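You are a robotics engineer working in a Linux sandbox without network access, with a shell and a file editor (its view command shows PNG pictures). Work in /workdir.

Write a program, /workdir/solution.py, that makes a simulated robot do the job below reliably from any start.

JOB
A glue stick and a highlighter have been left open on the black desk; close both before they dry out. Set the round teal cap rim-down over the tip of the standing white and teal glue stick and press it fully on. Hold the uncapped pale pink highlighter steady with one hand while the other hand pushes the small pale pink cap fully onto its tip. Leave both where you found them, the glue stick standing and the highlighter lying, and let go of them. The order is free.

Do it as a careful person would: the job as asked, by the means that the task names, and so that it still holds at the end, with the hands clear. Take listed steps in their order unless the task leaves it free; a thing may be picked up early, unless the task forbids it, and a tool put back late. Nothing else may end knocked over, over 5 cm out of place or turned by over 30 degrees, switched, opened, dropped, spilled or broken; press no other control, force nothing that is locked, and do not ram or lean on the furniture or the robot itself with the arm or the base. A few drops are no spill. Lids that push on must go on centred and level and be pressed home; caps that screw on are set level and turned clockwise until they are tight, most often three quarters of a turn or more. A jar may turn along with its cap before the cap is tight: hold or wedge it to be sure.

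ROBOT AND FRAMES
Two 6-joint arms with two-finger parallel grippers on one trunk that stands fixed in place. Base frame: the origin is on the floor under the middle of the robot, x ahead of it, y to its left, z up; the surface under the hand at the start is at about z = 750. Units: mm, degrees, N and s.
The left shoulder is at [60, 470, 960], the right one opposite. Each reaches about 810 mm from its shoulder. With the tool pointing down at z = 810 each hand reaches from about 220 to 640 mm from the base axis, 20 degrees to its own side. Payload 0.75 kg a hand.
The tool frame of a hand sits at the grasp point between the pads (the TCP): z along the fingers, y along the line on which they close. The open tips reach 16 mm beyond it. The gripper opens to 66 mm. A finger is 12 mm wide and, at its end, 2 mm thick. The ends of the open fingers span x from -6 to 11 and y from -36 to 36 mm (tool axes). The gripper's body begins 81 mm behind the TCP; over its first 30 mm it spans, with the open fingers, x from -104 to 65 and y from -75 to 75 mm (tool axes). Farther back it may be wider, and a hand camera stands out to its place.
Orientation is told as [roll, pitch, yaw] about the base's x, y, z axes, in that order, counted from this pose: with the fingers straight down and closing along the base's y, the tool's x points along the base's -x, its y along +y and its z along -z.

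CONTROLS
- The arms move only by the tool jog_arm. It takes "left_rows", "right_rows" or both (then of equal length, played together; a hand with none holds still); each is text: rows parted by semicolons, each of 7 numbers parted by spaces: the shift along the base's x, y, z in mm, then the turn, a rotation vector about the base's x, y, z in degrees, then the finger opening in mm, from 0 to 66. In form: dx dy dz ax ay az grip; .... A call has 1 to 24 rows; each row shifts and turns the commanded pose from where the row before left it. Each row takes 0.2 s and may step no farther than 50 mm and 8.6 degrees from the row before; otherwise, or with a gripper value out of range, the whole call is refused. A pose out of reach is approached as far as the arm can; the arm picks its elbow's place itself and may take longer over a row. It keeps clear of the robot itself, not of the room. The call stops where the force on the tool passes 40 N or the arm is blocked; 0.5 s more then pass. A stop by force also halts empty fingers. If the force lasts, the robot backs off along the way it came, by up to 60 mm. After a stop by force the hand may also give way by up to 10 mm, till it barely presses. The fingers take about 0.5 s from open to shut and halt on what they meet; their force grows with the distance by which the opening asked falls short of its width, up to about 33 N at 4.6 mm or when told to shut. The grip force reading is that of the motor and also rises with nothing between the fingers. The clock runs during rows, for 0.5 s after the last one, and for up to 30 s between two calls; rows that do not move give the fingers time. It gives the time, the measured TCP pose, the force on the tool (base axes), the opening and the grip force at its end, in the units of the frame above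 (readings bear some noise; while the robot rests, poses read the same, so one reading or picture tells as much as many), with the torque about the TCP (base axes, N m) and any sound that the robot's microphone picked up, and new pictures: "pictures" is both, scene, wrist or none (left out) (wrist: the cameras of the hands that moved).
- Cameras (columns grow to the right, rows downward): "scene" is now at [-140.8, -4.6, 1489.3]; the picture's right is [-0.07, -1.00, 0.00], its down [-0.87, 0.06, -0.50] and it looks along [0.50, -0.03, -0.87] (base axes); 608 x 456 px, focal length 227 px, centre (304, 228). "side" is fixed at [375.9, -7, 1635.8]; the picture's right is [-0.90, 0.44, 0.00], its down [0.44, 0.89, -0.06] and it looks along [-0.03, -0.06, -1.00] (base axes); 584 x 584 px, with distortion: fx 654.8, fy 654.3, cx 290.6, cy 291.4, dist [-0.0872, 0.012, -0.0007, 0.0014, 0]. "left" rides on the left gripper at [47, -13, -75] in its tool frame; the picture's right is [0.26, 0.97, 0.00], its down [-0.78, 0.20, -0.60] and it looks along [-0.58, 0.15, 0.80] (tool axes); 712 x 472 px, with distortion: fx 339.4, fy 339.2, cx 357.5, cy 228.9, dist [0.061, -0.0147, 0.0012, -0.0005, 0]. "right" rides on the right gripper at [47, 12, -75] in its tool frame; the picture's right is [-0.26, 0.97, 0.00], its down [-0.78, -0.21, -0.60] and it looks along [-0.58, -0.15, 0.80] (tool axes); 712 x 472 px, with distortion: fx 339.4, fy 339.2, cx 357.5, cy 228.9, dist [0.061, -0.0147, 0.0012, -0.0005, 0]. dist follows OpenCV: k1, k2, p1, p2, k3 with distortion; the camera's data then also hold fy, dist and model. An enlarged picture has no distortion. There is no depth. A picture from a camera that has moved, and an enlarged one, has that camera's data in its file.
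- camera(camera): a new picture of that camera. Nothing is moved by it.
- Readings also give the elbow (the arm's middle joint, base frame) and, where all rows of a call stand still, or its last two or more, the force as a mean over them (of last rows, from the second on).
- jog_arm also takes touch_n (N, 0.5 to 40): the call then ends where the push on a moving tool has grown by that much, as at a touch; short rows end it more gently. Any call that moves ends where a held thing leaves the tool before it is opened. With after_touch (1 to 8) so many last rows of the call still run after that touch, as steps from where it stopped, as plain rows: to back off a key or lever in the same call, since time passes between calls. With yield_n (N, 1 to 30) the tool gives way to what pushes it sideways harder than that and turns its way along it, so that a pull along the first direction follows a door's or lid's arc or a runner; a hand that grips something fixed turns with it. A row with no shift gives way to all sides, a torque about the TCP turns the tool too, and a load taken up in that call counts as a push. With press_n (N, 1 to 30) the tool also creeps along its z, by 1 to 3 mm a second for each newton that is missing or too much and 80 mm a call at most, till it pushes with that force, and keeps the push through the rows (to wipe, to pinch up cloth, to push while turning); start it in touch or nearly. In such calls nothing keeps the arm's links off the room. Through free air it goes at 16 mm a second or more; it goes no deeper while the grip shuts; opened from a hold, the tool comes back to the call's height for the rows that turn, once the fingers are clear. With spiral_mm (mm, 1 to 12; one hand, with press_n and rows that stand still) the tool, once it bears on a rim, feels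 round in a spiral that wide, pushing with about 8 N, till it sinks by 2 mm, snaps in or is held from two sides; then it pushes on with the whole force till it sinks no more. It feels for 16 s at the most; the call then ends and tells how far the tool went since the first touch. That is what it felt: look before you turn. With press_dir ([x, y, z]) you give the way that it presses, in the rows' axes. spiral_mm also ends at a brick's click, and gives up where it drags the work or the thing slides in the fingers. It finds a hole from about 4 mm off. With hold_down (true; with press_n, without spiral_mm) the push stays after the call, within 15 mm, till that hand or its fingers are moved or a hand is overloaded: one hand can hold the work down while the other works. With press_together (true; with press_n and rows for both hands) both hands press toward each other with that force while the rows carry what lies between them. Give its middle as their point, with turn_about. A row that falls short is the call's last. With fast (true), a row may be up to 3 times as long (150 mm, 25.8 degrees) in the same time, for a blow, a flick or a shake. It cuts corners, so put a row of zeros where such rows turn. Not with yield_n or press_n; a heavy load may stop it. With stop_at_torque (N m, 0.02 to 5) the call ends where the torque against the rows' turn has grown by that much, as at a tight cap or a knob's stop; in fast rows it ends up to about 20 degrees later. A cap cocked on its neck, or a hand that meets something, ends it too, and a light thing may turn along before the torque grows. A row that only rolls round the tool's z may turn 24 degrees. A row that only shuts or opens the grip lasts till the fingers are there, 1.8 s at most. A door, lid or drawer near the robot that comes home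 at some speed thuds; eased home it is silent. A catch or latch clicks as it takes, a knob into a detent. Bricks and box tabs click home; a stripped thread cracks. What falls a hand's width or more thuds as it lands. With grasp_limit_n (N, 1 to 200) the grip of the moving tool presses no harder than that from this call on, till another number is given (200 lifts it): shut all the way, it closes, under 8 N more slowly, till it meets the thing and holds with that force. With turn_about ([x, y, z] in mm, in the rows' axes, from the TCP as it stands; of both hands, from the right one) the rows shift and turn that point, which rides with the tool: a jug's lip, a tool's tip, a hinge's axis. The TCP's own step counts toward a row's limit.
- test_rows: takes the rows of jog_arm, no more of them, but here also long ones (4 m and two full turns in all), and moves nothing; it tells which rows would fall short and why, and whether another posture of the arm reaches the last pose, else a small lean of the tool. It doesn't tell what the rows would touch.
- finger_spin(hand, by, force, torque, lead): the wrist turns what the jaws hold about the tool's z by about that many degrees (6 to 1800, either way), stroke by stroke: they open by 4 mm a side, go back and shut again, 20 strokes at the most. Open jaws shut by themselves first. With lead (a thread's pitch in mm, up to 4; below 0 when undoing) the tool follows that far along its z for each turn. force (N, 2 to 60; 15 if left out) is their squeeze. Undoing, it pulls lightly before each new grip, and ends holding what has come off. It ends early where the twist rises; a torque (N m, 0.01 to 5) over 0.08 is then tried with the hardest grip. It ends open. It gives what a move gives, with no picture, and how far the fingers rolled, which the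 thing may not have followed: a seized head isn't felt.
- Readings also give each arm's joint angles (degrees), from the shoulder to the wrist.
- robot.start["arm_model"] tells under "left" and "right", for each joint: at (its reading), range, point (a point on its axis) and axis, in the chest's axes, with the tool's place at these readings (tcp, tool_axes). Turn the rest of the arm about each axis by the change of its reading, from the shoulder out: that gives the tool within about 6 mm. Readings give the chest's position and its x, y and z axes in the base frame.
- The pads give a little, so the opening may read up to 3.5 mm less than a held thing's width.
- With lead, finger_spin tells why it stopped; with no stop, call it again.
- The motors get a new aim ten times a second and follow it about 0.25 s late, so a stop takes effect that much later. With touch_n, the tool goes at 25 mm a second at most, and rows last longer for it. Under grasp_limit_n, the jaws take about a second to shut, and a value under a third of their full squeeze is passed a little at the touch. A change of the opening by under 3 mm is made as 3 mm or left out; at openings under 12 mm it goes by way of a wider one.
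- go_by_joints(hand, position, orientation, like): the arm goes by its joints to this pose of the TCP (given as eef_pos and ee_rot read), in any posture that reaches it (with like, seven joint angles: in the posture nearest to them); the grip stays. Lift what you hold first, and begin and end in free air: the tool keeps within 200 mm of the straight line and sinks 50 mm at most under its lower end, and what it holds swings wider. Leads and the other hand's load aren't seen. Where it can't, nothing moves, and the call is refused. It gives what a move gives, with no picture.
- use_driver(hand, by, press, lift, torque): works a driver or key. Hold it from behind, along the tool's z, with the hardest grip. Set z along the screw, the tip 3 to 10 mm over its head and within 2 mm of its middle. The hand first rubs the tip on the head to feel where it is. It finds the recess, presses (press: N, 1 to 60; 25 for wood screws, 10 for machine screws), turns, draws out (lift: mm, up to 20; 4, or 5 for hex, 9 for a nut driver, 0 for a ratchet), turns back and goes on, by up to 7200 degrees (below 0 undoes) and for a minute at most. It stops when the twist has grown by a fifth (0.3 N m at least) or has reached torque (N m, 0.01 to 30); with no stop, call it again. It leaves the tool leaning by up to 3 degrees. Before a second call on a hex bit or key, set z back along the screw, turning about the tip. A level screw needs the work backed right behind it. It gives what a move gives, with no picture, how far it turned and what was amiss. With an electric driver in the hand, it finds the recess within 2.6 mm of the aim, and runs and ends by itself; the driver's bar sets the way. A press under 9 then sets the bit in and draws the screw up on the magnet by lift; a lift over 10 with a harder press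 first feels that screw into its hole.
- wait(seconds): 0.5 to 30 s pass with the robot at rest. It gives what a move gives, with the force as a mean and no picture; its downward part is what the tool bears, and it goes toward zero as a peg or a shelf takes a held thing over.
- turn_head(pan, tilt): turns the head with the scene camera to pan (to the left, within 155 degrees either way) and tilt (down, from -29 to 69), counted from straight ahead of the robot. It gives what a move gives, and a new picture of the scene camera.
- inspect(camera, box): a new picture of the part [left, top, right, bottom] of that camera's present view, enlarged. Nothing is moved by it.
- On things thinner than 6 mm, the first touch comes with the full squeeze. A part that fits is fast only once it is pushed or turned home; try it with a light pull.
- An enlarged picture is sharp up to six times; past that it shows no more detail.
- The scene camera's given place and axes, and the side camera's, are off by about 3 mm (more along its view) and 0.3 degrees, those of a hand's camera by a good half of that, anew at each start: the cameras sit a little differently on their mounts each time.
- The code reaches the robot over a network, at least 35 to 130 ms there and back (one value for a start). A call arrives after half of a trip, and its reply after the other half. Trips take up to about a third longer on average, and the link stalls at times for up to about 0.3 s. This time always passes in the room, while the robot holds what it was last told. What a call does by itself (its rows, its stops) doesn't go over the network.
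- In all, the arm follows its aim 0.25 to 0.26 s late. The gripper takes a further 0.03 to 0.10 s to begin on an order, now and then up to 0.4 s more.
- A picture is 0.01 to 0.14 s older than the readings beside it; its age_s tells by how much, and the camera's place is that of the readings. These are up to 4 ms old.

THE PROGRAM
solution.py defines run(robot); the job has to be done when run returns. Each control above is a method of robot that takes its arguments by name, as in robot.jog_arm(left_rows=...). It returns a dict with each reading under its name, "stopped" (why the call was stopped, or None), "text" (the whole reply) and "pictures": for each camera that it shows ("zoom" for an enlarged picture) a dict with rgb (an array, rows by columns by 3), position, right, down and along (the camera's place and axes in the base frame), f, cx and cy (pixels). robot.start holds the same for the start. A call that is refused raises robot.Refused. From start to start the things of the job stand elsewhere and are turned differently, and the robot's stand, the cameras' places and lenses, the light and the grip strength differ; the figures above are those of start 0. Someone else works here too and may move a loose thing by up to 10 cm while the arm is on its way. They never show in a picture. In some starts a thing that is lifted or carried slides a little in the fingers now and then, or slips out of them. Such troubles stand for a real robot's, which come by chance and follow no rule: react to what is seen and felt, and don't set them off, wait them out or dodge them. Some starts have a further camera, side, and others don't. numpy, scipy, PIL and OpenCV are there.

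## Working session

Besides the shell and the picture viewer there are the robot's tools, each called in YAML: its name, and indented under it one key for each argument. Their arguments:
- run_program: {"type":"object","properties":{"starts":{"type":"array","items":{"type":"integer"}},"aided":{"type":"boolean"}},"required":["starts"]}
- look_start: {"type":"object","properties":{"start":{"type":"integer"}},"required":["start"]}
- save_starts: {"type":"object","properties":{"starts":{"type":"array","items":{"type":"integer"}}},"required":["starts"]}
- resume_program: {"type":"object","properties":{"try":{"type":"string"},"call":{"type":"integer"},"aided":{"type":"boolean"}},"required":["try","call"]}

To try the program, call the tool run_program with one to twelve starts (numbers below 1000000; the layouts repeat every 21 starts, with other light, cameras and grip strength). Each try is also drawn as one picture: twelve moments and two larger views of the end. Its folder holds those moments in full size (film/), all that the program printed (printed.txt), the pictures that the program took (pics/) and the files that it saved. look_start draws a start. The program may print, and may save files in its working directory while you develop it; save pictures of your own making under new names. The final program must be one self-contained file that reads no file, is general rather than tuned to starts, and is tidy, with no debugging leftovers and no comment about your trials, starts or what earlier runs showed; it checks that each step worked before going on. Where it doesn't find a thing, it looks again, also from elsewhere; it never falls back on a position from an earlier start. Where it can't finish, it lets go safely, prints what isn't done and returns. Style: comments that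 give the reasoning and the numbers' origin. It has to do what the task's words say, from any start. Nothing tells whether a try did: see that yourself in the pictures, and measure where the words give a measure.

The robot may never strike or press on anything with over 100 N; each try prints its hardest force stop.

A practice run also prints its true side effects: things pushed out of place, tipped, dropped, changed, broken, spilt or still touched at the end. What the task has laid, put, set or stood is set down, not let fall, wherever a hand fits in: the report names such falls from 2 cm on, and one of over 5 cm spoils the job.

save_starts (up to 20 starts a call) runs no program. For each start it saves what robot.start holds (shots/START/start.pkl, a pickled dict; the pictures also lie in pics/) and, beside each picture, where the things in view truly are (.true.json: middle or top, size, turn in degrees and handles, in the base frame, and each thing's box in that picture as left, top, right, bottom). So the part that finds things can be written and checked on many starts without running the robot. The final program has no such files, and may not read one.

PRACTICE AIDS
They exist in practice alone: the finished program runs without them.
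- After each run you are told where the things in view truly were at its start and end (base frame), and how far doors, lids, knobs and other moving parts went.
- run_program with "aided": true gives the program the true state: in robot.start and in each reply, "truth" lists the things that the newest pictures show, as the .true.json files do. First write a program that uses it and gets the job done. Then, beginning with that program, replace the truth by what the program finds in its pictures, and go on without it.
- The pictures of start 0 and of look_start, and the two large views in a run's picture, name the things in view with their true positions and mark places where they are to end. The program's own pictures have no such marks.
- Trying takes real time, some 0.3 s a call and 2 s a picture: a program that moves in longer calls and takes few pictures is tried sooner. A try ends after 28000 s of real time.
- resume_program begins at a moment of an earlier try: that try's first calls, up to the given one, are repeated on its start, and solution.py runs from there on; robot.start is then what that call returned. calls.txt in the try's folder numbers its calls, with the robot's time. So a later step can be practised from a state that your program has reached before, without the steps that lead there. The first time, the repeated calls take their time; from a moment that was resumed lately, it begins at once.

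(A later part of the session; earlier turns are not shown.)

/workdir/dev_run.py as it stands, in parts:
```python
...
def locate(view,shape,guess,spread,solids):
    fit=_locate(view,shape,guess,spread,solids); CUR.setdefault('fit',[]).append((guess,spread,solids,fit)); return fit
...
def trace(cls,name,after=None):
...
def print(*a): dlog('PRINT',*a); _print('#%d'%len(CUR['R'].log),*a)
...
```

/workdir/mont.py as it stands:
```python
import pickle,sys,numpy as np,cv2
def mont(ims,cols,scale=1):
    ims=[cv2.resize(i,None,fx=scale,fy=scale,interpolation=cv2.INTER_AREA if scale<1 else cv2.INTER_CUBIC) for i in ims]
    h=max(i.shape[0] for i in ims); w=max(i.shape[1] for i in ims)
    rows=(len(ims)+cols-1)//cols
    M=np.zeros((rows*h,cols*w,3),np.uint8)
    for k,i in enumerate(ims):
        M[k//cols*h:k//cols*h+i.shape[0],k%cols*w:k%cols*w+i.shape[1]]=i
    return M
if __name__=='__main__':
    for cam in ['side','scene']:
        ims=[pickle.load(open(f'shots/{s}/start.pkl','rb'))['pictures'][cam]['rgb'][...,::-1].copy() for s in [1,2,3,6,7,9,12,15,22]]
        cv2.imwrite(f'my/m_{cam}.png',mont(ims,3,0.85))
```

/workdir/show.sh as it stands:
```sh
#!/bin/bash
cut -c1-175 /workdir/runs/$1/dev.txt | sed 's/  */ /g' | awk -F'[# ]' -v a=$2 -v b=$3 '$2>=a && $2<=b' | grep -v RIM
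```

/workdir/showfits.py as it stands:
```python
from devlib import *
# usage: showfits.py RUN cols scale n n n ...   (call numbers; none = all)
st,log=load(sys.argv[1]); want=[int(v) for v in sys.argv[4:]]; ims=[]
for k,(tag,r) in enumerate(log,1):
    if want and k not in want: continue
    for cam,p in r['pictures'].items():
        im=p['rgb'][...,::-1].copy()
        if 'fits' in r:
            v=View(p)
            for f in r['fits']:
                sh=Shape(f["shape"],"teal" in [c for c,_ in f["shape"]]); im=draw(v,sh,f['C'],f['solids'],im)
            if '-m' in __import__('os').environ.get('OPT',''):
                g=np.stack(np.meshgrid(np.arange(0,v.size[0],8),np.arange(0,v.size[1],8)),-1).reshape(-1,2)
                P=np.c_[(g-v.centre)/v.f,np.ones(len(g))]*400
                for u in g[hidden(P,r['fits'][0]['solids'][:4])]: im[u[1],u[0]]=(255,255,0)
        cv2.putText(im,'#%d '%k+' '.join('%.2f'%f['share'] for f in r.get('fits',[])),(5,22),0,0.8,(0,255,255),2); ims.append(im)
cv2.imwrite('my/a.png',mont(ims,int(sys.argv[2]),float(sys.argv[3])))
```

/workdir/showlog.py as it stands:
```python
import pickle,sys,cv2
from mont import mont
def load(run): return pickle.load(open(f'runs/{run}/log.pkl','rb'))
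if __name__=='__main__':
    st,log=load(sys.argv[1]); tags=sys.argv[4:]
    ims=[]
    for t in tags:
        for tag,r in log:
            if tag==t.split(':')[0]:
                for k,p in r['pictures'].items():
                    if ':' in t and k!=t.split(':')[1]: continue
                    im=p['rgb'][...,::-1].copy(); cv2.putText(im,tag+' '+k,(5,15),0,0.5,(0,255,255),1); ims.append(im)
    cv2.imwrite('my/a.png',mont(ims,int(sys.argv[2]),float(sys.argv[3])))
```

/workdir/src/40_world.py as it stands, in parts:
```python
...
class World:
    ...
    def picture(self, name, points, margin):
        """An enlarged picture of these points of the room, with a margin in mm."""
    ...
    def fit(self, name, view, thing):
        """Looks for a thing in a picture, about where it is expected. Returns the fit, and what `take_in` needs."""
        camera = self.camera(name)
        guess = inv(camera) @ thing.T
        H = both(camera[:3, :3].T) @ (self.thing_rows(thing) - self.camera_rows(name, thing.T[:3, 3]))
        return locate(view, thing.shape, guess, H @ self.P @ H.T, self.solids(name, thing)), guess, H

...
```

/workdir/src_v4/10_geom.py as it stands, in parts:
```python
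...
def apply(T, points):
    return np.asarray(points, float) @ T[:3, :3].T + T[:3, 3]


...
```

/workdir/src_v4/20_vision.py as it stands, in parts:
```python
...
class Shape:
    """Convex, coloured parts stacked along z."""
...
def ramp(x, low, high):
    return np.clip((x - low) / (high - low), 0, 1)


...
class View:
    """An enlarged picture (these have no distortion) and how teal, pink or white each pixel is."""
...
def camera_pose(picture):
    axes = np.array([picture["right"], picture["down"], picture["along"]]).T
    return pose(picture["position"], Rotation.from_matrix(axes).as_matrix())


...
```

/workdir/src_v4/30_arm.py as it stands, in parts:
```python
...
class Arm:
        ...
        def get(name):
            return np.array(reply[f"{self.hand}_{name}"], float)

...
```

run_program:
  starts: [31,32,33,34,35]
  aided: true

```text
start 31: the program ran to its end; ended at 266 s after 319 calls; force stops 0; side effects: none; picture: runs/029_start31/film.png
truly, at the start (base frame, mm): glue stick middle [393.0, 37.0, 791.0], turned -98.0 degrees; highlighter middle [364.0, -116.0, 756.0], turned -45.0 degrees; highlighter cap middle [417.0, -106.0, 768.0], turned -135.0 degrees; glue stick cap middle [523.0, 42.0, 767.0], turned -135.0 degrees; bead bracelet middle [556.0, -236.0, 755.0], turned -135.0 degrees; review notepad middle [478.0, -340.0, 752.0], turned -134.0 degrees; flower ruler middle [548.0, -302.0, 751.0], turned -134.0 degrees; reading sticker middle [610.0, -194.0, 750.0], turned -135.0 degrees; bouquet sticker middle [608.0, -277.0, 750.0], turned -135.0 degrees; chilli sticker sheet middle [402.0, -430.0, 750.0], its own corners [[381.0, -324.0, 750.0], [295.0, -413.0, 751.0], [424.0, -537.0, 750.0], [510.0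, -448.0, 750.0]], 100% lying open; blossom note pack middle [662.0, -140.0, 751.0], turned -135.0 degrees; library card sticker middle [648.0, -239.0, 750.0], turned -135.0 degrees; dark rose sticker middle [576.0, -384.0, 750.0], turned -135.0 degrees; cushion sticker middle [547.0, -422.0, 750.0], turned -135.0 degrees; tube cap middle [387.0, -492.0, 764.0], turned 42.0 degrees; eye patch sachet middle [307.0, -498.0, 754.0], turned -130.0 degrees
truly, at the end (base frame, mm): glue stick middle [386.0, 43.0, 791.0], turned -94.0 degrees; highlighter middle [365.0, -115.0, 756.0], turned -45.0 degrees; chilli sticker sheet middle [402.0, -430.0, 750.0], its own corners [[381.0, -324.0, 750.0], [295.0, -413.0, 751.0], [424.0, -537.0, 750.0], [510.0, -448.0, 750.0]], 100% lying open; tube cap middle [387.0, -492.0, 764.0], turned 42.0 degrees; eye patch sachet middle [307.0, -498.0, 754.0], turned -130.0 degrees; review notepad middle [478.0, -340.0, 752.0], turned -134.0 degrees; glue stick cap middle [386.0, 43.0, 830.0], turned -137.0 degrees; hand cream tube middle [424.0, -534.0, 760.0], turned 42.0 degrees; face mask sachet middle [251.0, -568.0, 751.0], turned -133.0 degrees; flower ruler middle [548.0, -302.0, 751.0], turned -134.0 degrees; cushion sticker middle [547.0, -422.0, 750.0], turned -135.0 degrees; bead bracelet middle [556.0, -236.0, 755.0], turned -135.0 degrees; lip mask sachet middle [394.0, -584.0, 752.0], turned -134.0 degrees; dark rose sticker middle [576.0, -384.0, 750.0], turned -135.0 degrees; highlighter cap middle [416.0, -65.0, 756.0], turned 135.0 degrees; index tab pack middle [522.0, -556.0, 751.0], turned -136.0 degrees
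truly, parts that move: tweezer arm turns from 0 (shut) to 3 (open) degrees: -0 at the start, -0 to -0 on the way, -0 at the end; ink pad lid turns from 0 (shut) to 180 (open) degrees: 180 at the start, 180 to 180 on the way, 180 at the end
real 439s cpu 60s

start 32: the program ran to its end; ended at 293 s after 315 calls; force stops 0; side effects: none; picture: runs/029_start32/film.png
truly, at the start (base frame, mm): glue stick middle [462.0, -43.0, 791.0], turned 136.0 degrees; highlighter middle [329.0, -81.0, 756.0], turned -45.0 degrees; glue stick cap middle [488.0, 78.0, 767.0], turned -135.0 degrees; highlighter cap middle [382.0, -71.0, 768.0], turned -135.0 degrees; review notepad middle [443.0, -305.0, 752.0], turned -134.0 degrees; bead bracelet middle [520.0, -200.0, 755.0], turned -135.0 degrees; blossom note pack middle [626.0, -105.0, 751.0], turned -135.0 degrees; flower ruler middle [513.0, -266.0, 751.0], turned -134.0 degrees; reading sticker middle [574.0, -158.0, 750.0], turned -135.0 degrees
truly, at the end (base frame, mm): glue stick middle [463.0, -42.0, 791.0], turned 137.0 degrees; highlighter middle [330.0, -76.0, 756.0], turned -45.0 degrees; chilli sticker sheet middle [367.0, -395.0, 750.0], its own corners [[345.0, -289.0, 750.0], [260.0, -377.0, 751.0], [389.0, -502.0, 750.0], [474.0, -413.0, 750.0]], 100% lying open; tube cap middle [351.0, -457.0, 764.0], turned 42.0 degrees; review notepad middle [443.0, -305.0, 752.0], turned -134.0 degrees; eye patch sachet middle [272.0, -463.0, 754.0], turned -130.0 degrees; hand cream tube middle [388.0, -499.0, 760.0], turned 42.0 degrees; flower ruler middle [513.0, -266.0, 751.0], turned -134.0 degrees; cushion sticker middle [511.0, -387.0, 750.0], turned -135.0 degrees; face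 mask sachet middle [216.0, -533.0, 751.0], turned -133.0 degrees; lip mask sachet middle [359.0, -549.0, 752.0], turned -134.0 degrees; dark rose sticker middle [540.0, -349.0, 750.0], turned -135.0 degrees; bead bracelet middle [520.0, -200.0, 755.0], turned -135.0 degrees; index tab pack middle [487.0, -520.0, 751.0], turned -136.0 degrees; tweezer arm middle [538.0, -443.0, 754.0], turned to -0.0 degrees (shut 0.0, open 3.0); glue stick cap middle [463.0, -42.0, 830.0], turned -126.0 degrees
truly, parts that move: tweezer arm turns from 0 (shut) to 3 (open) degrees: -0 at the start, -0 to -0 on the way, -0 at the end
real 487s cpu 65s

start 33: the program ran to its end; ended at 201 s after 214 calls; force stops 0; side effects: none; picture: runs/029_start33/film.png
truly, at the start (base frame, mm): glue stick middle [392.0, 69.0, 791.0], turned -122.0 degrees; highlighter middle [329.0, -81.0, 756.0], turned -45.0 degrees; highlighter cap middle [382.0, -71.0, 768.0], turned -135.0 degrees; glue stick cap middle [488.0, 78.0, 767.0], turned -135.0 degrees; bead bracelet middle [520.0, -200.0, 755.0], turned -135.0 degrees; review notepad middle [443.0, -305.0, 752.0], turned -134.0 degrees; flower ruler middle [513.0, -266.0, 751.0], turned -134.0 degrees; reading sticker middle [574.0, -158.0, 750.0], turned -135.0 degrees; bouquet sticker middle [573.0, -241.0, 750.0], turned -135.0 degrees; library card sticker middle [613.0, -203.0, 750.0], turned -135.0 degrees; blossom note pack middle [626.0, -104.0, 751.0], turned -135.0 degrees; chilli sticker sheet middle [367.0, -395.0, 750.0], its own corners [[345.0, -289.0, 750.0], [260.0, -377.0, 751.0], [389.0, -501.0, 750.0], [474.0, -413.0, 750.0]], 100% lying open; dark rose sticker middle [540.0, -349.0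, 750.0], turned -135.0 degrees; cushion sticker middle [511.0, -387.0, 750.0], turned -135.0 degrees; coffee sticker middle [669.0, -146.0, 751.0], turned -135.0 degrees; book coaster middle [604.0, -346.0, 752.0], turned -135.0 degrees
truly, at the end (base frame, mm): glue stick middle [389.0, 68.0, 791.0], turned -123.0 degrees; highlighter middle [332.0, -78.0, 756.0], turned -45.0 degrees; chilli sticker sheet middle [367.0, -395.0, 750.0], its own corners [[345.0, -289.0, 750.0], [260.0, -377.0, 751.0], [389.0, -501.0, 750.0], [474.0, -413.0, 750.0]], 100% lying open; tube cap middle [351.0, -457.0, 764.0], turned 42.0 degrees; eye patch sachet middle [272.0, -463.0, 754.0], turned -130.0 degrees; review notepad middle [443.0, -305.0, 752.0], turned -134.0 degrees; hand cream tube middle [388.0, -499.0, 760.0], turned 42.0 degrees; glue stick cap middle [389.0, 68.0, 830.0], turned -78.0 degrees; cushion sticker middle [511.0, -387.0, 750.0], turned -135.0 degrees; flower ruler middle [513.0, -266.0, 751.0], turned -134.0 degrees; face mask sachet middle [216.0, -533.0, 751.0], turned -133.0 degrees; lip mask sachet middle [359.0, -549.0, 752.0], turned -134.0 degrees; dark rose sticker middle [540.0, -349.0, 750.0], turned -135.0 degrees; bead bracelet middle [520.0, -200.0, 755.0], turned -135.0 degrees; index tab pack middle [487.0, -520.0, 751.0], turned -136.0 degrees; tweezer arm middle [538.0, -443.0, 754.0], turned to -0.0 degrees (shut 0.0, open 3.0)
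truly, parts that move: tweezer arm turns from 0 (shut) to 3 (open) degrees: -0 at the start, -0 to -0 on the way, -0 at the end
real 325s cpu 52s

start 34: the program ran to its end; ended at 274 s after 339 calls; force stops 0; side effects: none; picture: runs/029_start34/film.png
truly, at the start (base frame, mm): glue stick middle [542.0, -9.0, 791.0], turned -37.0 degrees; highlighter middle [364.0, -116.0, 756.0], turned -45.0 degrees; glue stick cap middle [523.0, 43.0, 767.0], turned -135.0 degrees; highlighter cap middle [417.0, -106.0, 768.0], turned -135.0 degrees; review notepad middle [479.0, -340.0, 752.0], turned -134.0 degrees; bead bracelet middle [556.0, -236.0, 755.0], turned -135.0 degrees; flower ruler middle [548.0, -302.0, 751.0], turned -134.0 degrees; chilli sticker sheet middle [402.0, -430.0, 750.0], its own corners [[381.0, -324.0, 750.0], [295.0, -413.0, 751.0], [424.0, -537.0, 750.0], [510.0, -448.0, 750.0]], 100% lying open
truly, at the end (base frame, mm): glue stick middle [540.0, -8.0, 791.0], turned -35.0 degrees; highlighter middle [366.0, -114.0, 756.0], turned -45.0 degrees; chilli sticker sheet middle [402.0, -430.0, 750.0], its own corners [[381.0, -324.0, 750.0], [295.0, -413.0, 751.0], [424.0, -537.0, 750.0], [510.0, -448.0, 750.0]], 100% lying open; tube cap middle [387.0, -492.0, 764.0], turned 42.0 degrees; eye patch sachet middle [307.0, -498.0, 754.0], turned -130.0 degrees; review notepad middle [479.0, -340.0, 752.0], turned -134.0 degrees; hand cream tube middle [424.0, -534.0, 760.0], turned 42.0 degrees; flower ruler middle [548.0, -302.0, 751.0], turned -134.0 degrees; face mask sachet middle [251.0, -568.0, 751.0], turned -133.0 degrees; cushion sticker middle [547.0, -422.0, 750.0], turned -135.0 degrees; bead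 bracelet middle [556.0, -236.0, 755.0], turned -135.0 degrees; lip mask sachet middle [394.0, -584.0, 752.0], turned -134.0 degrees; dark rose sticker middle [576.0, -384.0, 750.0], turned -135.0 degrees; highlighter cap middle [417.0, -64.0, 756.0], turned 135.0 degrees; index tab pack middle [522.0, -556.0, 751.0], turned -136.0 degrees; tweezer arm middle [574.0, -479.0, 754.0], turned to -0.0 degrees (shut 0.0, open 3.0)
truly, parts that move: ink pad lid turns from 0 (shut) to 180 (open) degrees: 180 at the start, 180 to 180 on the way, 180 at the end; tweezer arm turns from 0 (shut) to 3 (open) degrees: -0 at the start, -0 to -0 on the way, -0 at the end
real 454s cpu 64s

start 35: the program ran to its end; ended at 668 s after 385 calls; force stops 0; side effects: none; picture: runs/029_start35/film.png
truly, at the start (base frame, mm): glue stick middle [387.0, -28.0, 791.0], turned 164.0 degrees; highlighter middle [329.0, -152.0, 756.0], turned -45.0 degrees; glue stick cap middle [488.0, 7.0, 767.0], turned -135.0 degrees; highlighter cap middle [382.0, -141.0, 768.0], turned -135.0 degrees; bead bracelet middle [520.0, -271.0, 755.0], turned -135.0 degrees; review notepad middle [443.0, -376.0, 752.0], turned -134.0 degrees; flower ruler middle [513.0, -337.0, 751.0], turned -134.0 degrees; reading sticker middle [574.0, -229.0, 750.0], turned -135.0 degrees; blossom note pack middle [626.0, -175.0, 751.0], turned -135.0 degrees; bouquet sticker middle [573.0, -312.0, 750.0], turned -135.0 degrees; chilli sticker sheet middle [367.0, -466.0, 750.0], its own corners [[345.0, -359.0, 750.0], [260.0, -448.0, 751.0], [389.0, -572.0, 750.0], [474.0, -483.0, 750.0]], 100% lying open; torn sticker middle [684.0, -86.0, 750.0], turned -123.0 degrees
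truly, at the end (base frame, mm): glue stick middle [382.0, -20.0, 791.0], turned 152.0 degrees; highlighter middle [329.0, -152.0, 756.0], turned -45.0 degrees; chilli sticker sheet middle [367.0, -466.0, 750.0], its own corners [[345.0, -359.0, 750.0], [260.0, -448.0, 751.0], [389.0, -572.0, 750.0], [474.0, -483.0, 750.0]], 100% lying open; review notepad middle [443.0, -376.0, 752.0], turned -134.0 degrees; highlighter cap middle [382.0, -141.0, 768.0], turned -135.0 degrees; tube cap middle [351.0, -528.0, 764.0], turned 42.0 degrees; eye patch sachet middle [272.0, -534.0, 754.0], turned -130.0 degrees; flower ruler middle [513.0, -337.0, 751.0], turned -134.0 degrees; bead bracelet middle [520.0, -271.0, 755.0], turned -135.0 degrees; hand cream tube middle [388.0, -570.0, 760.0], turned 42.0 degrees; cushion sticker middle [511.0, -457.0, 750.0], turned -135.0 degrees; glue stick cap middle [382.0, -20.0, 830.0], turned -121.0 degrees; dark rose sticker middle [540.0, -419.0, 750.0], turned -135.0 degrees; face mask sachet middle [216.0, -604.0, 751.0], turned -133.0 degrees; bouquet sticker middle [573.0, -312.0, 750.0], turned -135.0 degrees; lip mask sachet middle [359.0, -620.0, 752.0], turned -134.0 degrees
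#113 Beginning anew: the pink cap is not where it was.
#135 Beginning anew: the pink cap is not where it was.
#160 Beginning anew: the pink cap is not where it was.
#182 Beginning anew: the pink cap is not where it was.
#208 Beginning anew: the pink cap is not where it was.
#230 Beginning anew: the pink cap is not where it was.
#256 Beginning anew: the pink cap is not where it was.
#284 Beginning anew: the pink cap is not where it was.
#306 Beginning anew: the pink cap is not where it was.
#330 Beginning anew: the pink cap is not where it was.
#353 Beginning anew: the pink cap is not where it was.
#374 Beginning anew: the pink cap is not where it was.
#385 Not done: the highlighter is not closed.
real 1030s cpu 424s
```

```bash
cd /workdir && for s in 31 32 33 34 35; do echo == $s; grep -E "PULL|AT (glue|high).* gap" runs/029_start$s/dev.txt | sed 's/  */ /g' | awk '/AT/{printf "%s %s g%s e%s | ",$1,($3=="glue"?$5:$4),$(NF-2),$NF} /PULL/{print $0}' | sed 's/PULL//; s/#[0-9]* //2g'; done; ./show.sh 029_start35 100 113
```

```text
== 31
#166 0.91 g6.2 e6.1 | 0.68 g2.6 e6.1 |  glue stick height 1.5 fast False heard False
#171 0.93 g6.9 e7.4 | 0.90 g4.9 e7.4 |  glue stick height 1.9 fast False heard False
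#176 0.94 g5.9 e7.4 | 0.94 g5.0 e7.4 |  glue stick height 2.7 fast True heard False
#181 0.44 g5.2 e5.8 | 0.59 g1.3 e5.8 |  glue stick height 2.6 fast True heard True
#288 0.94 g3.9 e3.1 | 0.87 g0.7 e3.1 |  highlighter height 1.2 fast True heard True
== 32
#149 0.96 g5.5 e5.4 | 0.88 g3.8 e5.4 |  glue stick height 0.8 fast False heard False
#154 0.96 g5.5 e5.5 | 0.73 g1.7 e5.5 |  glue stick height 0.5 fast False heard False
#159 0.95 g5.5 e5.5 | 0.64 g3.5 e5.5 |  glue stick height 0.4 fast False heard False
#164 0.68 g0.2 e1.9 | 0.97 g-2.0 e1.9 |  glue stick height -1.5 fast True heard True
#266 0.87 g9.6 e9.6 | 0.75 g0.9 e9.6 |  highlighter height 1.2 fast False heard False
#271 0.77 g4.9 e4.9 | 0.71 g0.2 e4.9 |  highlighter height 0.7 fast False heard False
#276 0.83 g7.4 e7.5 | 0.66 g0.1 e7.5 |  highlighter height 0.1 fast False heard False
#281 0.95 g1.3 e2.5 | 0.95 g-0.9 e2.5 |  highlighter height -0.6 fast True heard True
== 33
#71 0.90 g5.0 e4.6 | 0.89 g3.9 e4.6 |  glue stick height 1.4 fast True heard True
#175 0.93 g4.8 e4.8 | 0.85 g1.4 e4.8 |  highlighter height 1.4 fast True heard False
#180 0.90 g3.5 e3.1 | 0.86 g0.7 e3.1 |  highlighter height 0.8 fast True heard True
== 34
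#180 0.91 g2.2 e2.4 | 0.91 g2.1 e2.4 |  glue stick height 1.4 fast True heard False
#185 0.91 g2.5 e3.2 | 0.93 g2.4 e3.2 |  glue stick height 1.6 fast True heard False
#190 0.94 g0.6 e1.5 | 0.92 g0.4 e1.5 |  glue stick height 1.0 fast True heard True
#308 0.94 g4.9 e4.8 | 0.83 g1.4 e4.8 |  highlighter height 1.6 fast True heard True
== 35
#72 0.95 g3.6 e3.9 | 0.80 g2.9 e3.9 |  glue stick height 1.7 fast True heard False
#77 0.94 g6.4 e6.5 | 0.92 g4.9 e6.5 |  glue stick height 1.4 fast False heard False
#82 0.94 g4.1 e4.9 | 0.74 g3.0 e4.9 |  glue stick height 1.7 fast True heard False
#87 0.42 g2.6 e2.3 | 0.39 g1.0 e2.3 |  glue stick height 1.2 fast True heard True
#100 s pink cap ok 0.92 n100 [ 2.2 4.1 -3.8] [ -0.3 -15.5 -19.6] doubt [ 4.3 10. ] err [-4.5 -1.9 -0.2] tilt 0
#100 > close_highlighter
#100 > move right pink cap
#100 > pick right pink cap
#101 r grip 32.0 gap 31.9 0.1
#101 > travel right
#105 r swung [ 416. -202.4 845.3] q [ 19.5 36.5 89.9 43.8 75.5 -126.6] off [0. 0. 0. 0. 0. 0.] t 119.5
#105 > watch
#106 s glue stick ok 0.86 n100 [ 0. -0. -0.3] [0.2 4.5 5.6] doubt [1.8 0.2] err [-3.8 -1.6 7.4] tilt 0
#107 s highlighter ok 0.95 n100 [-0.2 -0.2 -1.3] [-0.9 0. 0.3] doubt [1.7 0.4] err [-4.1 -1. 0. ] tilt 90
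#108 s pink cap ok 0.92 n100 [-0.1 0. -0.7] [-0.3 -2.6 -3.3] doubt [1.7 4.5] err [-4.5 -1.9 -0.2] tilt 0
#109 r go [ 423.1 -198.9 849.9] err [ 0.7 0.4 -0.5 0.1 -0.3 -0. ] F [-15.5 -5.3 1.7] gap 31.9 
#110 r pink cap ok 0.49 n100 [ 5.6 -2.9 19.6] [-1.2 3.9 0.7] doubt [34. 7.2] err [-4.5 -1.8 -0.2] tilt 0
#111 r go [ 403.1 -172.8 818.9] err [ 0.5 -0.3 1.8 0.1 -0.2 0.4] F [5.2 1.5 5.3] gap 31.9 
#112 r pink cap NO 0.27 n100 [ 2. -0.8 -0.5] [ 0. -1.2 0.3] doubt [5.1 3.6] err [-4.5 -1.8 -0.2] tilt 0
#113 r pink cap NO 0.29 n100 [2.3 0.9 3.2] [ 2. -0.6 0.1] doubt [5.2 3.6] err [-4.5 -1.8 -0.2] tilt 0
#113 PRINT Beginning anew: the pink cap is not where it was.
#113 > recover
#113 > travel right
```

```bash
cd /workdir && python3 showfits.py 029_start35 3 0.6 110 112 113 132 134 135; grep -E "r pink cap" runs/029_start35/dev.txt | sed 's/  */ /g' | cut -c1-100 | head -40
```

```text
#110 r pink cap ok 0.49 n100 [ 5.6 -2.9 19.6] [-1.2 3.9 0.7] doubt [34. 7.2] err [-4.5 -1.8 -0.2] ti
#112 r pink cap NO 0.27 n100 [ 2. -0.8 -0.5] [ 0. -1.2 0.3] doubt [5.1 3.6] err [-4.5 -1.8 -0.2] til
#113 r pink cap NO 0.29 n100 [2.3 0.9 3.2] [ 2. -0.6 0.1] doubt [5.2 3.6] err [-4.5 -1.8 -0.2] tilt 
#134 r pink cap NO 0.35 n100 [ 2.7 -1.9 -16.9] [ 2. 0.3 -0.1] doubt [29.6 6.7] err [-4. -1.3 -0.1] t
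#135 r pink cap NO 0.21 n100 [ 4.3 1.3 -7.6] [-1.8 -4. 6.3] doubt [38.7 8.2] err [-4. -1.3 -0.1] til
#156 r pink cap ok 0.49 n100 [-0.8 -5.9 -1.2] [-3. -5.5 1.4] doubt [54.4 11. ] err [-3.8 -1.4 -0.2] 
#159 r pink cap NO 0.32 n100 [0.1 5.9 9.9] [ 7.4 0.6 -0.9] doubt [8.9 5.1] err [-3.8 -1.4 -0.2] tilt
#160 r pink cap NO 0.32 n100 [0.1 5.3 9.1] [ 6.5 1.9 -1.1] doubt [8.9 5.1] err [-3.8 -1.4 -0.2] tilt
#181 r pink cap NO 0.35 n100 [ 1.7 -2.6 4.6] [ 0.4 4.7 -1.4] doubt [29.4 7.7] err [-3.8 -1.7 -0.2] t
#182 r pink cap NO 0.38 n100 [ 2. -3.7 9.2] [-1.2 4.7 -1.3] doubt [38.4 9. ] err [-3.8 -1.7 -0.2] ti
#202 r pink cap ok 0.48 n100 [-1.5 1.5 -5.4] [-0.6 -5.8 0.4] doubt [54.5 11.5] err [-4. -1.7 -0.2] t
#207 r pink cap NO 0.28 n100 [-0.8 -0.2 3.3] [ 2.1 1.7 -1.2] doubt [8.8 5.9] err [-4. -1.7 -0.2] til
#208 r pink cap NO 0.28 n100 [-0.8 0. 2.7] [ 1.7 2.1 -1.2] doubt [8.8 5.9] err [-4. -1.7 -0.2] tilt 
#229 r pink cap NO 0.43 n100 [-0.2 -1.2 3.9] [ 1.9 7. -1.6] doubt [29.5 8.1] err [-4.1 -1.8 -0.2] ti
#230 r pink cap NO 0.43 n100 [-0.4 1.4 -0.8] [-5.3 -4.6 0.9] doubt [38.5 9.2] err [-4.1 -1.8 -0.2] t
#250 r pink cap ok 0.46 n100 [-0.8 -1. 3.5] [ 3.2 4.9 -1.5] doubt [54.2 11.8] err [-4.1 -1.9 -0.2] t
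#255 r pink cap NO 0.30 n100 [ 1. -0.8 1. ] [ 0.8 3.6 -0.6] doubt [9.2 6.9] err [-4.1 -1.9 -0.2] til
#256 r pink cap NO 0.30 n100 [ 1. -1. 1.6] [ 1.1 3.1 -0.5] doubt [9.2 6.9] err [-4.1 -1.9 -0.2] tilt
#277 r pink cap NO 0.43 n100 [ 0.9 3.3 -6.5] [-7.2 -4.9 2. ] doubt [29.5 8.7] err [-4.2 -1.9 -0.2] t
#278 r pink cap ok 0.45 n100 [ 0.9 2.9 -7.2] [-5.1 -5.4 1.7] doubt [38.6 9.8] err [-4.2 -1.9 -0.2] t
#283 r pink cap NO 0.27 n100 [-0. -0.6 3.8] [ 2.8 1. -1.4] doubt [7.9 4.8] err [-4.2 -1.9 -0.2] tilt
#284 r pink cap NO 0.26 n100 [ 0.3 -0.3 2.1] [ 2.1 1.4 -1.4] doubt [7.9 4.8] err [-4.2 -1.9 -0.2] ti
#305 r pink cap NO 0.41 n100 [-0. -5.8 16.2] [-4.3 -3.8 0.7] doubt [29.4 7.4] err [-4.3 -1.9 -0.2] t
#306 r pink cap NO 0.42 n100 [ 0.4 -8. 19. ] [ 2.2 1.7 -0.8] doubt [38.4 8.8] err [-4.3 -1.9 -0.2] t
#326 r pink cap ok 0.50 n100 [ 0.2 -6.2 15.5] [-1.1 -1.9 -0. ] doubt [54.3 11.4] err [-4.3 -1.9 -0.2
#329 r pink cap NO 0.10 n100 [-0.7 0.7 2.6] [ 1.5 3.2 -2. ] doubt [8.7 5.7] err [-4.3 -1.9 -0.2] til
#330 r pink cap NO 0.10 n100 [-2.4 1.7 2.3] [ 1.2 4.5 -2.3] doubt [8.7 5.7] err [-4.3 -1.9 -0.2] til
#352 r pink cap NO 0.35 n100 [ 4. 14. 4.] [-2.1 -5.4 0.2] doubt [29.4 8.1] err [-4.2 -2. -0.2] tilt 
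#353 r pink cap NO 0.38 n100 [ 4.1 12. 7.5] [-5.1 -3.7 0.5] doubt [38.4 9.3] err [-4.2 -2. -0.2] til
#373 r pink cap NO 0.39 n100 [ 2.8 -1.1 5. ] [ 0.8 6.2 -1.4] doubt [54.5 11.7] err [-4.3 -2. -0.2] t
#374 r pink cap NO 0.42 n100 [ 3. -1. 6.4] [-1.9 4.2 -1. ] doubt [60. 12.6] err [-4.3 -2. -0.2] tilt
```

View /workdir/my/a.png

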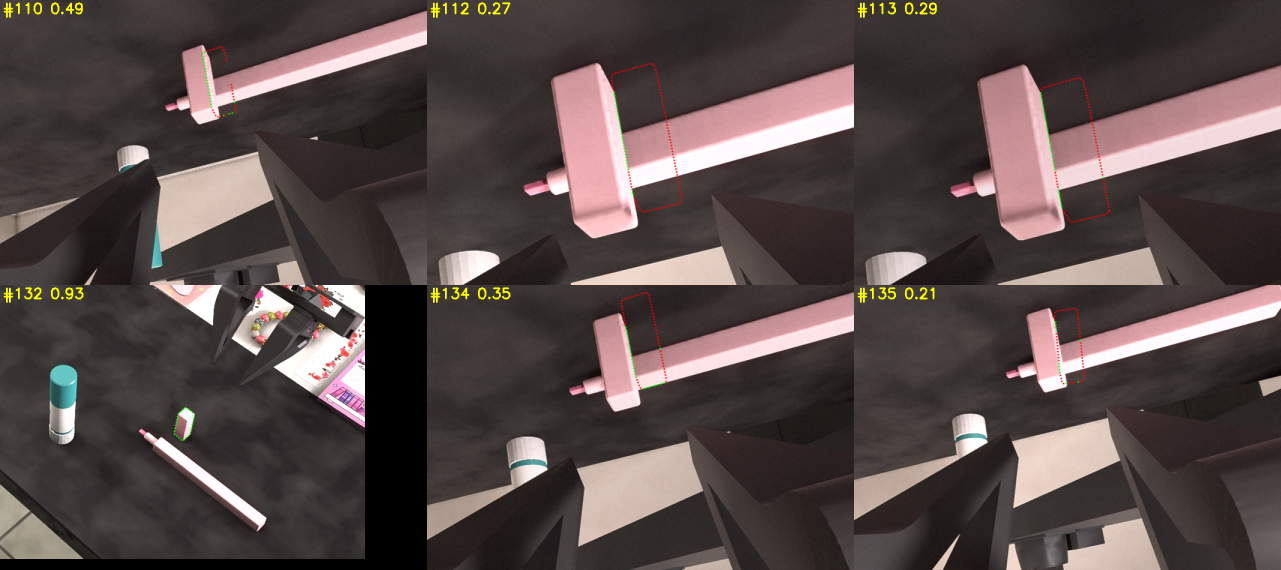

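```bash
cd /workdir && cat > t39.py <<'EOF'
from devlib import *
st,log=load('029_start35'); ims=[]
for i in (110,112,132):
    v=View(log[i-1][1]['pictures']['zoom']); ims+=[v.rgb[...,::-1].astype(np.uint8).copy()]
    ims+=[np.dstack([v.colour['teal'],v.colour['white']*0.5,v.colour['pink']]).__mul__(255).astype(np.uint8)]
    m=v.light<=v.dark; print(i,v.dark,np.median(v.rgb[m],0))
cv2.imwrite('my/a.png',mont(ims,2,0.55))
for n in range(40):
    s=pickle.load(open('shots/%d/start.pkl'%n,'rb')); out=''
    for c in ('scene','left','right'):
        rgb=cv2.GaussianBlur(s['pictures'][c]['rgb'].astype(np.float32),(0,0),1); L=rgb.min(2); m=(L<np.percentile(L,35))&(L>np.percentile(L,10))
        p=rgb[m]; out+=' %s g%3.0f r/g %.2f b/g %.2f |'%(c[0],np.median(p[:,1]),np.median(p[:,0]/(p[:,1]+.1)),np.median(p[:,2]/(p[:,1]+.1)))
    print(n,out)
EOF
python3 t39.py
```

```text
110 42.40964 [45. 37. 36.]
112 47.87447 [51. 42. 42.]
132 49.1421 [49. 45. 45.]
0  s g 43 r/g 1.03 b/g 0.97 | l g 31 r/g 1.08 b/g 0.95 | r g 31 r/g 1.06 b/g 0.93 |
1  s g 34 r/g 0.96 b/g 0.99 | l g 28 r/g 1.08 b/g 0.94 | r g 23 r/g 1.05 b/g 0.94 |
2  s g 31 r/g 0.94 b/g 1.02 | l g 24 r/g 1.01 b/g 0.99 | r g 22 r/g 1.08 b/g 0.97 |
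3  s g 46 r/g 1.07 b/g 0.97 | l g 35 r/g 1.05 b/g 1.01 | r g 36 r/g 1.09 b/g 0.97 |
4  s g 31 r/g 1.05 b/g 0.98 | l g 20 r/g 1.09 b/g 0.97 | r g 25 r/g 1.13 b/g 0.96 |
5  s g 35 r/g 0.99 b/g 1.05 | l g 25 r/g 0.95 b/g 1.03 | r g 23 r/g 1.04 b/g 0.98 |
6  s g 28 r/g 1.03 b/g 0.98 | l g 28 r/g 1.07 b/g 0.99 | r g 25 r/g 1.08 b/g 0.99 |
7  s g 40 r/g 1.09 b/g 0.92 | l g 22 r/g 1.17 b/g 0.90 | r g 23 r/g 1.09 b/g 0.91 |
8  s g 50 r/g 1.00 b/g 1.07 | l g 19 r/g 1.09 b/g 1.04 | r g 20 r/g 1.04 b/g 1.04 |
9  s g 21 r/g 0.99 b/g 1.03 | l g 19 r/g 1.05 b/g 0.98 | r g 20 r/g 1.14 b/g 0.97 |
10  s g 44 r/g 1.10 b/g 0.87 | l g 32 r/g 1.09 b/g 0.91 | r g 30 r/g 1.10 b/g 0.87 |
11  s g 41 r/g 0.98 b/g 0.97 | l g 32 r/g 1.14 b/g 0.92 | r g 27 r/g 1.13 b/g 0.89 |
12  s g 29 r/g 1.05 b/g 0.97 | l g 23 r/g 1.09 b/g 0.93 | r g 22 r/g 1.11 b/g 0.98 |
13  s g 33 r/g 0.97 b/g 1.04 | l g 31 r/g 1.09 b/g 0.95 | r g 29 r/g 1.02 b/g 1.04 |
14  s g 44 r/g 0.99 b/g 1.06 | l g 26 r/g 1.00 b/g 1.03 | r g 29 r/g 1.04 b/g 1.03 |
15  s g 36 r/g 1.00 b/g 1.03 | l g 26 r/g 1.16 b/g 0.97 | r g 21 r/g 1.19 b/g 0.96 |
16  s g 41 r/g 1.02 b/g 1.02 | l g 26 r/g 1.03 b/g 0.98 | r g 18 r/g 1.12 b/g 0.99 |
17  s g 35 r/g 1.01 b/g 0.98 | l g 26 r/g 1.08 b/g 0.90 | r g 27 r/g 1.08 b/g 0.92 |
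18  s g 41 r/g 1.02 b/g 0.99 | l g 25 r/g 1.05 b/g 0.97 | r g 27 r/g 1.06 b/g 0.97 |
19  s g 48 r/g 1.00 b/g 1.03 | l g 30 r/g 1.07 b/g 1.00 | r g 38 r/g 1.08 b/g 1.01 |
20  s g 35 r/g 0.97 b/g 1.03 | l g 28 r/g 1.03 b/g 0.98 | r g 22 r/g 1.14 b/g 0.98 |
21  s g 30 r/g 1.09 b/g 0.89 | l g 20 r/g 1.10 b/g 0.91 | r g 23 r/g 1.15 b/g 0.88 |
22  s g 26 r/g 0.94 b/g 1.07 | l g 20 r/g 1.03 b/g 1.01 | r g 23 r/g 1.08 b/g 0.98 |
23  s g 40 r/g 1.06 b/g 0.95 | l g 22 r/g 1.14 b/g 0.93 | r g 25 r/g 1.17 b/g 0.90 |
24  s g 34 r/g 1.04 b/g 0.98 | l g 29 r/g 1.08 b/g 0.96 | r g 27 r/g 1.06 b/g 0.98 |
25  s g 39 r/g 1.05 b/g 0.98 | l g 29 r/g 1.09 b/g 0.95 | r g 23 r/g 1.15 b/g 0.95 |
26  s g 34 r/g 0.94 b/g 1.19 | l g 25 r/g 1.04 b/g 1.05 | r g 20 r/g 1.05 b/g 1.07 |
27  s g 38 r/g 1.03 b/g 1.04 | l g 28 r/g 1.08 b/g 0.99 | r g 26 r/g 1.06 b/g 1.04 |
28  s g 29 r/g 1.07 b/g 0.94 | l g 23 r/g 1.08 b/g 0.96 | r g 21 r/g 1.06 b/g 0.91 |
29  s g 31 r/g 1.04 b/g 1.00 | l g 27 r/g 1.05 b/g 0.98 | r g 28 r/g 1.04 b/g 0.99 |
30  s g 21 r/g 1.09 b/g 0.88 | l g 25 r/g 1.05 b/g 0.99 | r g 30 r/g 1.11 b/g 0.95 |
31  s g 27 r/g 1.02 b/g 1.05 | l g 19 r/g 1.08 b/g 1.05 | r g 28 r/g 1.06 b/g 1.08 |
32  s g 35 r/g 1.08 b/g 0.93 | l g 26 r/g 1.12 b/g 0.91 | r g 28 r/g 1.11 b/g 0.90 |
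33  s g 28 r/g 1.04 b/g 0.93 | l g 16 r/g 1.17 b/g 0.86 | r g 24 r/g 1.12 b/g 0.91 |
34  s g 34 r/g 1.05 b/g 0.93 | l g 24 r/g 1.03 b/g 0.97 | r g 23 r/g 1.05 b/g 0.98 |
35  s g 52 r/g 1.04 b/g 1.00 | l g 35 r/g 1.10 b/g 0.98 | r g 37 r/g 1.15 b/g 0.98 |
36  s g 35 r/g 1.05 b/g 0.97 | l g 24 r/g 1.12 b/g 0.91 | r g 18 r/g 1.12 b/g 0.91 |
37  s g 25 r/g 1.06 b/g 0.97 | l g 22 r/g 1.06 b/g 0.94 | r g 22 r/g 1.14 b/g 0.93 |
38  s g 35 r/g 1.12 b/g 0.93 | l g 19 r/g 1.09 b/g 0.93 | r g 20 r/g 1.10 b/g 0.94 |
39  s g 33 r/g 1.02 b/g 0.99 | l g 23 r/g 1.04 b/g 0.97 | r g 30 r/g 1.07 b/g 1.02 |
```

View /workdir/my/a.png

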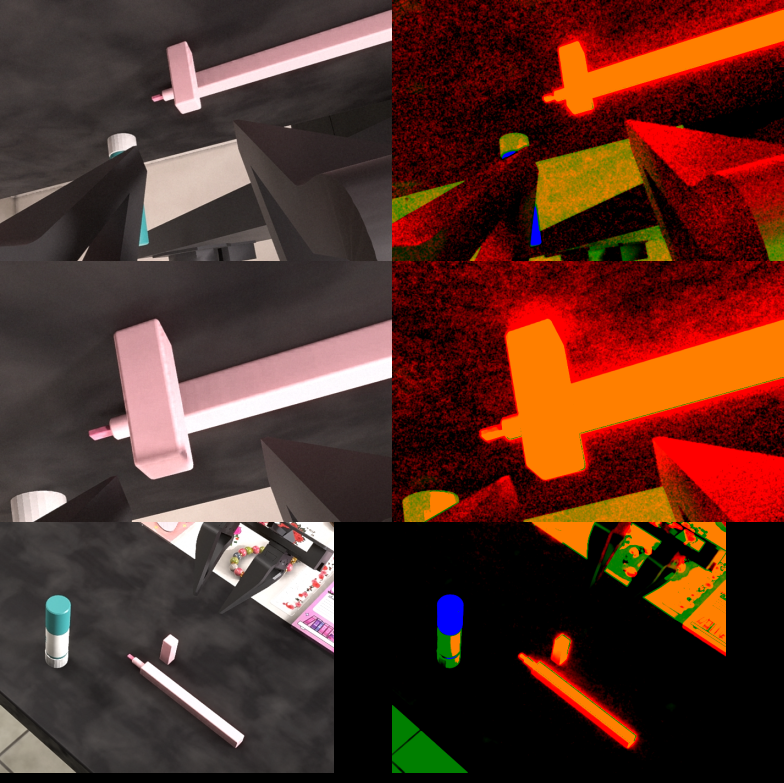

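```bash
cd /workdir && cat > mkset.py <<'EOF'
import pickle,glob,numpy as np
out=[]; rng=np.random.default_rng(0)
for d in sorted(sum([glob.glob('runs/%s*'%a) for a in ('022','023','025','027','028','029')],[])):
    st,log=pickle.load(open(d+'/log.pkl','rb')); n=0
    for i,(_,r) in enumerate(log,1):
        fs=[f for f in r.get('fits',[]) if f['ok'] is not None and f['share']>0]
        if not fs: continue
        hard=any(f['share']<0.62 or np.trace(f['spread'][:3,:3])>400 for f in fs) and fs[0]['cam']!='scene'
        if rng.random()<(0.5 if hard else 0.13):
            out.append((d[5:],i,r['pictures']['zoom'],fs)); n+=1
print(len(out),sum(len(o[3]) for o in out)); pickle.dump(out,open('my/set.pkl','wb'))
EOF
python3 mkset.py; cat > evalset.py <<'EOF'
from devlib import *
import devlib
def variant(name):
    def init(self,picture):
        self.rgb = picture["rgb"].astype(np.float32)
        self.size = np.array(self.rgb.shape[1::-1]); self.f = picture["f"]
        self.centre = np.array([picture["cx"], picture["cy"]]) - 0.5; self.T = camera_pose(picture)
        smooth = cv2.GaussianBlur(self.rgb, (0, 0), 0.8)
        self.light = smooth.min(2); self.dark = max(10.0, min(80.0, np.percentile(self.light, 30)))
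        raw=smooth[...,0]
        if name!='old':
            top=smooth.max(2); tint=np.median(smooth[top<=np.percentile(top,50)][::7],0)+5
            tint=np.clip(tint/tint.mean(),0.88,1.12)
            smooth=smooth/(1+(tint-1)*(1-ramp(top,190,250))[...,None])
        r,g,b=smooth.transpose(2,0,1)
        teal = ramp((np.minimum(g, b) - r) / (np.maximum(g, b) + 15), 0.08, 0.2)
        pink = np.maximum(ramp(r - g - 0.6 * np.maximum(g - b, 0), 4 + 0.015 * r, 10 + 0.035 * r), ramp(raw, 240, 250))
        if name=='wb2': pink=pink*(0.4+0.6*ramp(r,1.1*self.dark,1.8*self.dark+10))
        white = ramp(self.light, 1.2 * self.dark + 8, 1.7 * self.dark + 20) * (1 - teal)
        self.colour = {"teal": teal, "pink": pink, "white": white}
    return init
if __name__=='__main__':
    S=pickle.load(open('my/set.pkl','rb'))
    for name in sys.argv[1:]:
        if name!='src': View.__init__=variant(name)
        res=[]
        for run,i,p,fs in S:
            v=View(p)
            for f in fs:
                sh=Shape(f['shape'],'teal' in [c for c,_ in f['shape']]); fit=locate(v,sh,f['guess'],f['spread'],f['solids'])
                res.append((run,i,f['thing'],f['cam'],f['held'],fit.share,np.linalg.norm(apply(fit.C-f['C'],sh.middle)),f['share']))
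        pickle.dump(res,open('my/res_%s.pkl'%name,'wb'))
EOF
cat > cmpset.py <<'EOF'
import pickle,sys,numpy as np
R={n:pickle.load(open('my/res_%s.pkl'%n,'rb')) for n in sys.argv[1:]}; base=R[sys.argv[1]]
for th in ('glue stick','teal cap','highlighter','pink cap'):
    for kind in ('scene','hand','held'):
        idx=[k for k,r in enumerate(base) if r[2]==th and kind==('scene' if r[3]=='scene' else 'held' if r[4]==r[3] else 'hand')]
        if idx: print('%-12s %-5s n%3d'%(th,kind,len(idx)),*['| %s mean %.3f <.6: %2d <.45: %2d'%(n,np.mean([R[n][k][5] for k in idx]),sum(R[n][k][5]<.6 for k in idx),sum(R[n][k][5]<.45 for k in idx)) for n in R])
last=R[sys.argv[-1]]
print('worse:',[(a[0],a[1],a[2][:4],a[3][0],round(float(a[5]),2),round(float(b[5]),2)) for a,b in zip(base,last) if b[5]<a[5]-0.08])
print('low:',[(b[0],b[1],b[2][:4],b[3][0],round(float(b[5]),2)) for b in last if b[5]<0.5])
EOF
(OMP_NUM_THREADS=1 python3 evalset.py old & OMP_NUM_THREADS=1 python3 evalset.py wb wb2; wait); python3 cmpset.py old wb2 wb
```

```text
582 844
glue stick   scene n 65 | old mean 0.853 <.6:  2 <.45:  2 | wb2 mean 0.870 <.6:  2 <.45:  2 | wb mean 0.870 <.6:  2 <.45:  2
glue stick   hand  n161 | old mean 0.927 <.6:  0 <.45:  0 | wb2 mean 0.924 <.6:  0 <.45:  0 | wb mean 0.924 <.6:  0 <.45:  0
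glue stick   held  n  1 | old mean 0.931 <.6:  0 <.45:  0 | wb2 mean 0.931 <.6:  0 <.45:  0 | wb mean 0.931 <.6:  0 <.45:  0
teal cap     scene n 10 | old mean 0.957 <.6:  0 <.45:  0 | wb2 mean 0.957 <.6:  0 <.45:  0 | wb mean 0.957 <.6:  0 <.45:  0
teal cap     hand  n 36 | old mean 0.939 <.6:  1 <.45:  0 | wb2 mean 0.946 <.6:  0 <.45:  0 | wb mean 0.946 <.6:  0 <.45:  0
teal cap     held  n203 | old mean 0.733 <.6: 55 <.45:  3 | wb2 mean 0.751 <.6: 22 <.45:  1 | wb mean 0.751 <.6: 22 <.45:  1
highlighter  scene n 54 | old mean 0.913 <.6:  3 <.45:  3 | wb2 mean 0.907 <.6:  4 <.45:  3 | wb mean 0.908 <.6:  3 <.45:  3
highlighter  hand  n 97 | old mean 0.932 <.6:  0 <.45:  0 | wb2 mean 0.928 <.6:  0 <.45:  0 | wb mean 0.928 <.6:  0 <.45:  0
highlighter  held  n 27 | old mean 0.843 <.6:  3 <.45:  3 | wb2 mean 0.646 <.6:  9 <.45:  7 | wb mean 0.731 <.6:  4 <.45:  3
pink cap     scene n 53 | old mean 0.860 <.6:  6 <.45:  5 | wb2 mean 0.855 <.6:  6 <.45:  5 | wb mean 0.854 <.6:  6 <.45:  5
pink cap     hand  n 73 | old mean 0.755 <.6: 26 <.45: 18 | wb2 mean 0.900 <.6:  4 <.45:  1 | wb mean 0.893 <.6:  4 <.45:  1
pink cap     held  n 64 | old mean 0.783 <.6:  5 <.45:  0 | wb2 mean 0.743 <.6:  9 <.45:  0 | wb mean 0.750 <.6:  9 <.45:  0
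worse: [('022_start10', 173, 'high', 'r', 0.84, 0.76), ('022_start8', 103, 'pink', 'r', 0.81, 0.72), ('022_start8', 213, 'high', 'r', 0.42, 0.19), ('022_start8', 213, 'high', 'r', 0.88, 0.43), ('022_start9', 164, 'high', 'r', 0.94, 0.81), ('023_start12', 135, 'high', 'r', 0.43, 0.31), ('023_start12', 135, 'high', 'r', 0.88, 0.65), ('023_start12', 135, 'high', 'r', 0.91, 0.67), ('023_start13', 226, 'pink', 'l', 0.88, 0.78), ('023_start15', 81, 'teal', 'r', 0.91, 0.76), ('023_start15', 81, 'glue', 'r', 0.88, 0.73), ('023_start15', 85, 'teal', 'r', 0.92, 0.76), ('023_start15', 85, 'glue', 'r', 0.88, 0.73), ('023_start15', 93, 'teal', 'r', 0.88, 0.72), ('023_start15', 93, 'glue', 'r', 0.89, 0.74), ('023_start7', 92, 'pink', 's', 0.22, 0.0), ('025_start16', 122, 'pink', 'l', 0.98, 0.77), ('025_start17', 268, 'high', 'r', 0.91, 0.73), ('025_start17', 296, 'high', 'r', 0.92, 0.73), ('025_start18', 129, 'high', 'r', 0.88, 0.7), ('025_start18', 158, 'pink', 'l', 0.89, 0.73), ('025_start19', 169, 'teal', 'l', 0.71, 0.62), ('025_start20', 123, 'high', 'r', 0.94, 0.65), ('025_start20', 158, 'pink', 'l', 0.8, 0.62), ('025_start21', 458, 'high', 'r', 0.93, 0.74), ('025_start22', 456, 'pink', 'l', 0.76, 0.59), ('025_start25', 37, 'high', 's', 0.94, 0.62), ('025_start25', 435, 'high', 'r', 0.84, 0.66), ('027_start23', 49, 'teal', 'r', 0.87, 0.71), ('027_start23', 184, 'high', 'r', 0.87, 0.63), ('027_start24', 145, 'pink', 'l', 0.73, 0.61), ('028_start28', 233, 'pink', 'l', 0.83, 0.71), ('028_start30', 141, 'pink', 'l', 0.43, 0.0), ('028_start31', 164, 'teal', 'l', 0.59, 0.44), ('029_start31', 277, 'pink', 'l', 0.86, 0.67), ('029_start33', 157, 'pink', 'l', 0.77, 0.67), ('029_start34', 280, 'pink', 'l', 0.78, 0.69)]
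low: [('022_start7', 128, 'pink', 's', 0.42), ('022_start7', 169, 'pink', 's', 0.39), ('022_start7', 184, 'glue', 's', 0.26), ('022_start7', 191, 'pink', 's', 0.47), ('022_start8', 213, 'high', 'r', 0.19), ('022_start8', 213, 'high', 'r', 0.43), ('022_start9', 71, 'teal', 'l', 0.5), ('022_start9', 90, 'pink', 's', 0.0), ('022_start9', 111, 'pink', 's', 0.0), ('022_start9', 172, 'high', 's', 0.33), ('022_start9', 172, 'high', 's', 0.32), ('023_start11', 233, 'teal', 'l', 0.46), ('023_start11', 233, 'teal', 'l', 0.47), ('023_start11', 233, 'teal', 'l', 0.49), ('023_start11', 317, 'pink', 'r', 0.46), ('023_start11', 317, 'pink', 'r', 0.47), ('023_start11', 317, 'pink', 'r', 0.47), ('023_start12', 135, 'high', 'r', 0.31), ('023_start7', 92, 'pink', 's', 0.0), ('025_start19', 45, 'glue', 's', 0.24), ('025_start25', 321, 'high', 's', 0.25), ('028_start30', 141, 'pink', 'l', 0.0), ('028_start31', 164, 'teal', 'l', 0.44)]
```

```bash
cd /workdir && python3 - <<'EOF'
from evalset import *
S=pickle.load(open('my/set.pkl','rb')); want=[('023_start15',81),('025_start20',123),('029_start31',277),('025_start25',37),('028_start31',164),('023_start11',233)]; ims=[]
for run,i,p,fs in S:
    if (run,i) in want:
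        for n in ('old','wb'):
            View.__init__=variant(n); v=View(p)
            if n=='old': ims.append(v.rgb[...,::-1].astype(np.uint8).copy())
            ims.append((np.dstack([v.colour['teal'],v.colour['white']*0.5,v.colour['pink']])*255).astype(np.uint8))
        s=cv2.GaussianBlur(v.rgb,(0,0),.8); top=s.max(2); print(run,i,v.dark,np.median(s[top<=np.percentile(top,50)],0),np.median(s[top<=np.percentile(top,25)],0))
cv2.imwrite('my/a.png',mont(ims,3,0.42))
EOF
```

```text
023_start11 233 22.250132 [25.22 26.15 23.85] [14.37 11.96  9.91]
023_start15 81 50.662468 [43.21 60.79 59.88] [32.7  32.26 31.94]
025_start20 123 63.477074 [62.79 46.7  46.32] [34.93 27.84 25.76]
025_start25 37 42.228283 [45.84 41.96 41.12] [41.34 37.65 37.07]
028_start31 164 10.158424 [10.1  11.01 11.68] [8.68 8.46 8.73]
029_start31 277 22.295378 [28.55 23.85 24.63] [17.66 15.57 15.21]
```

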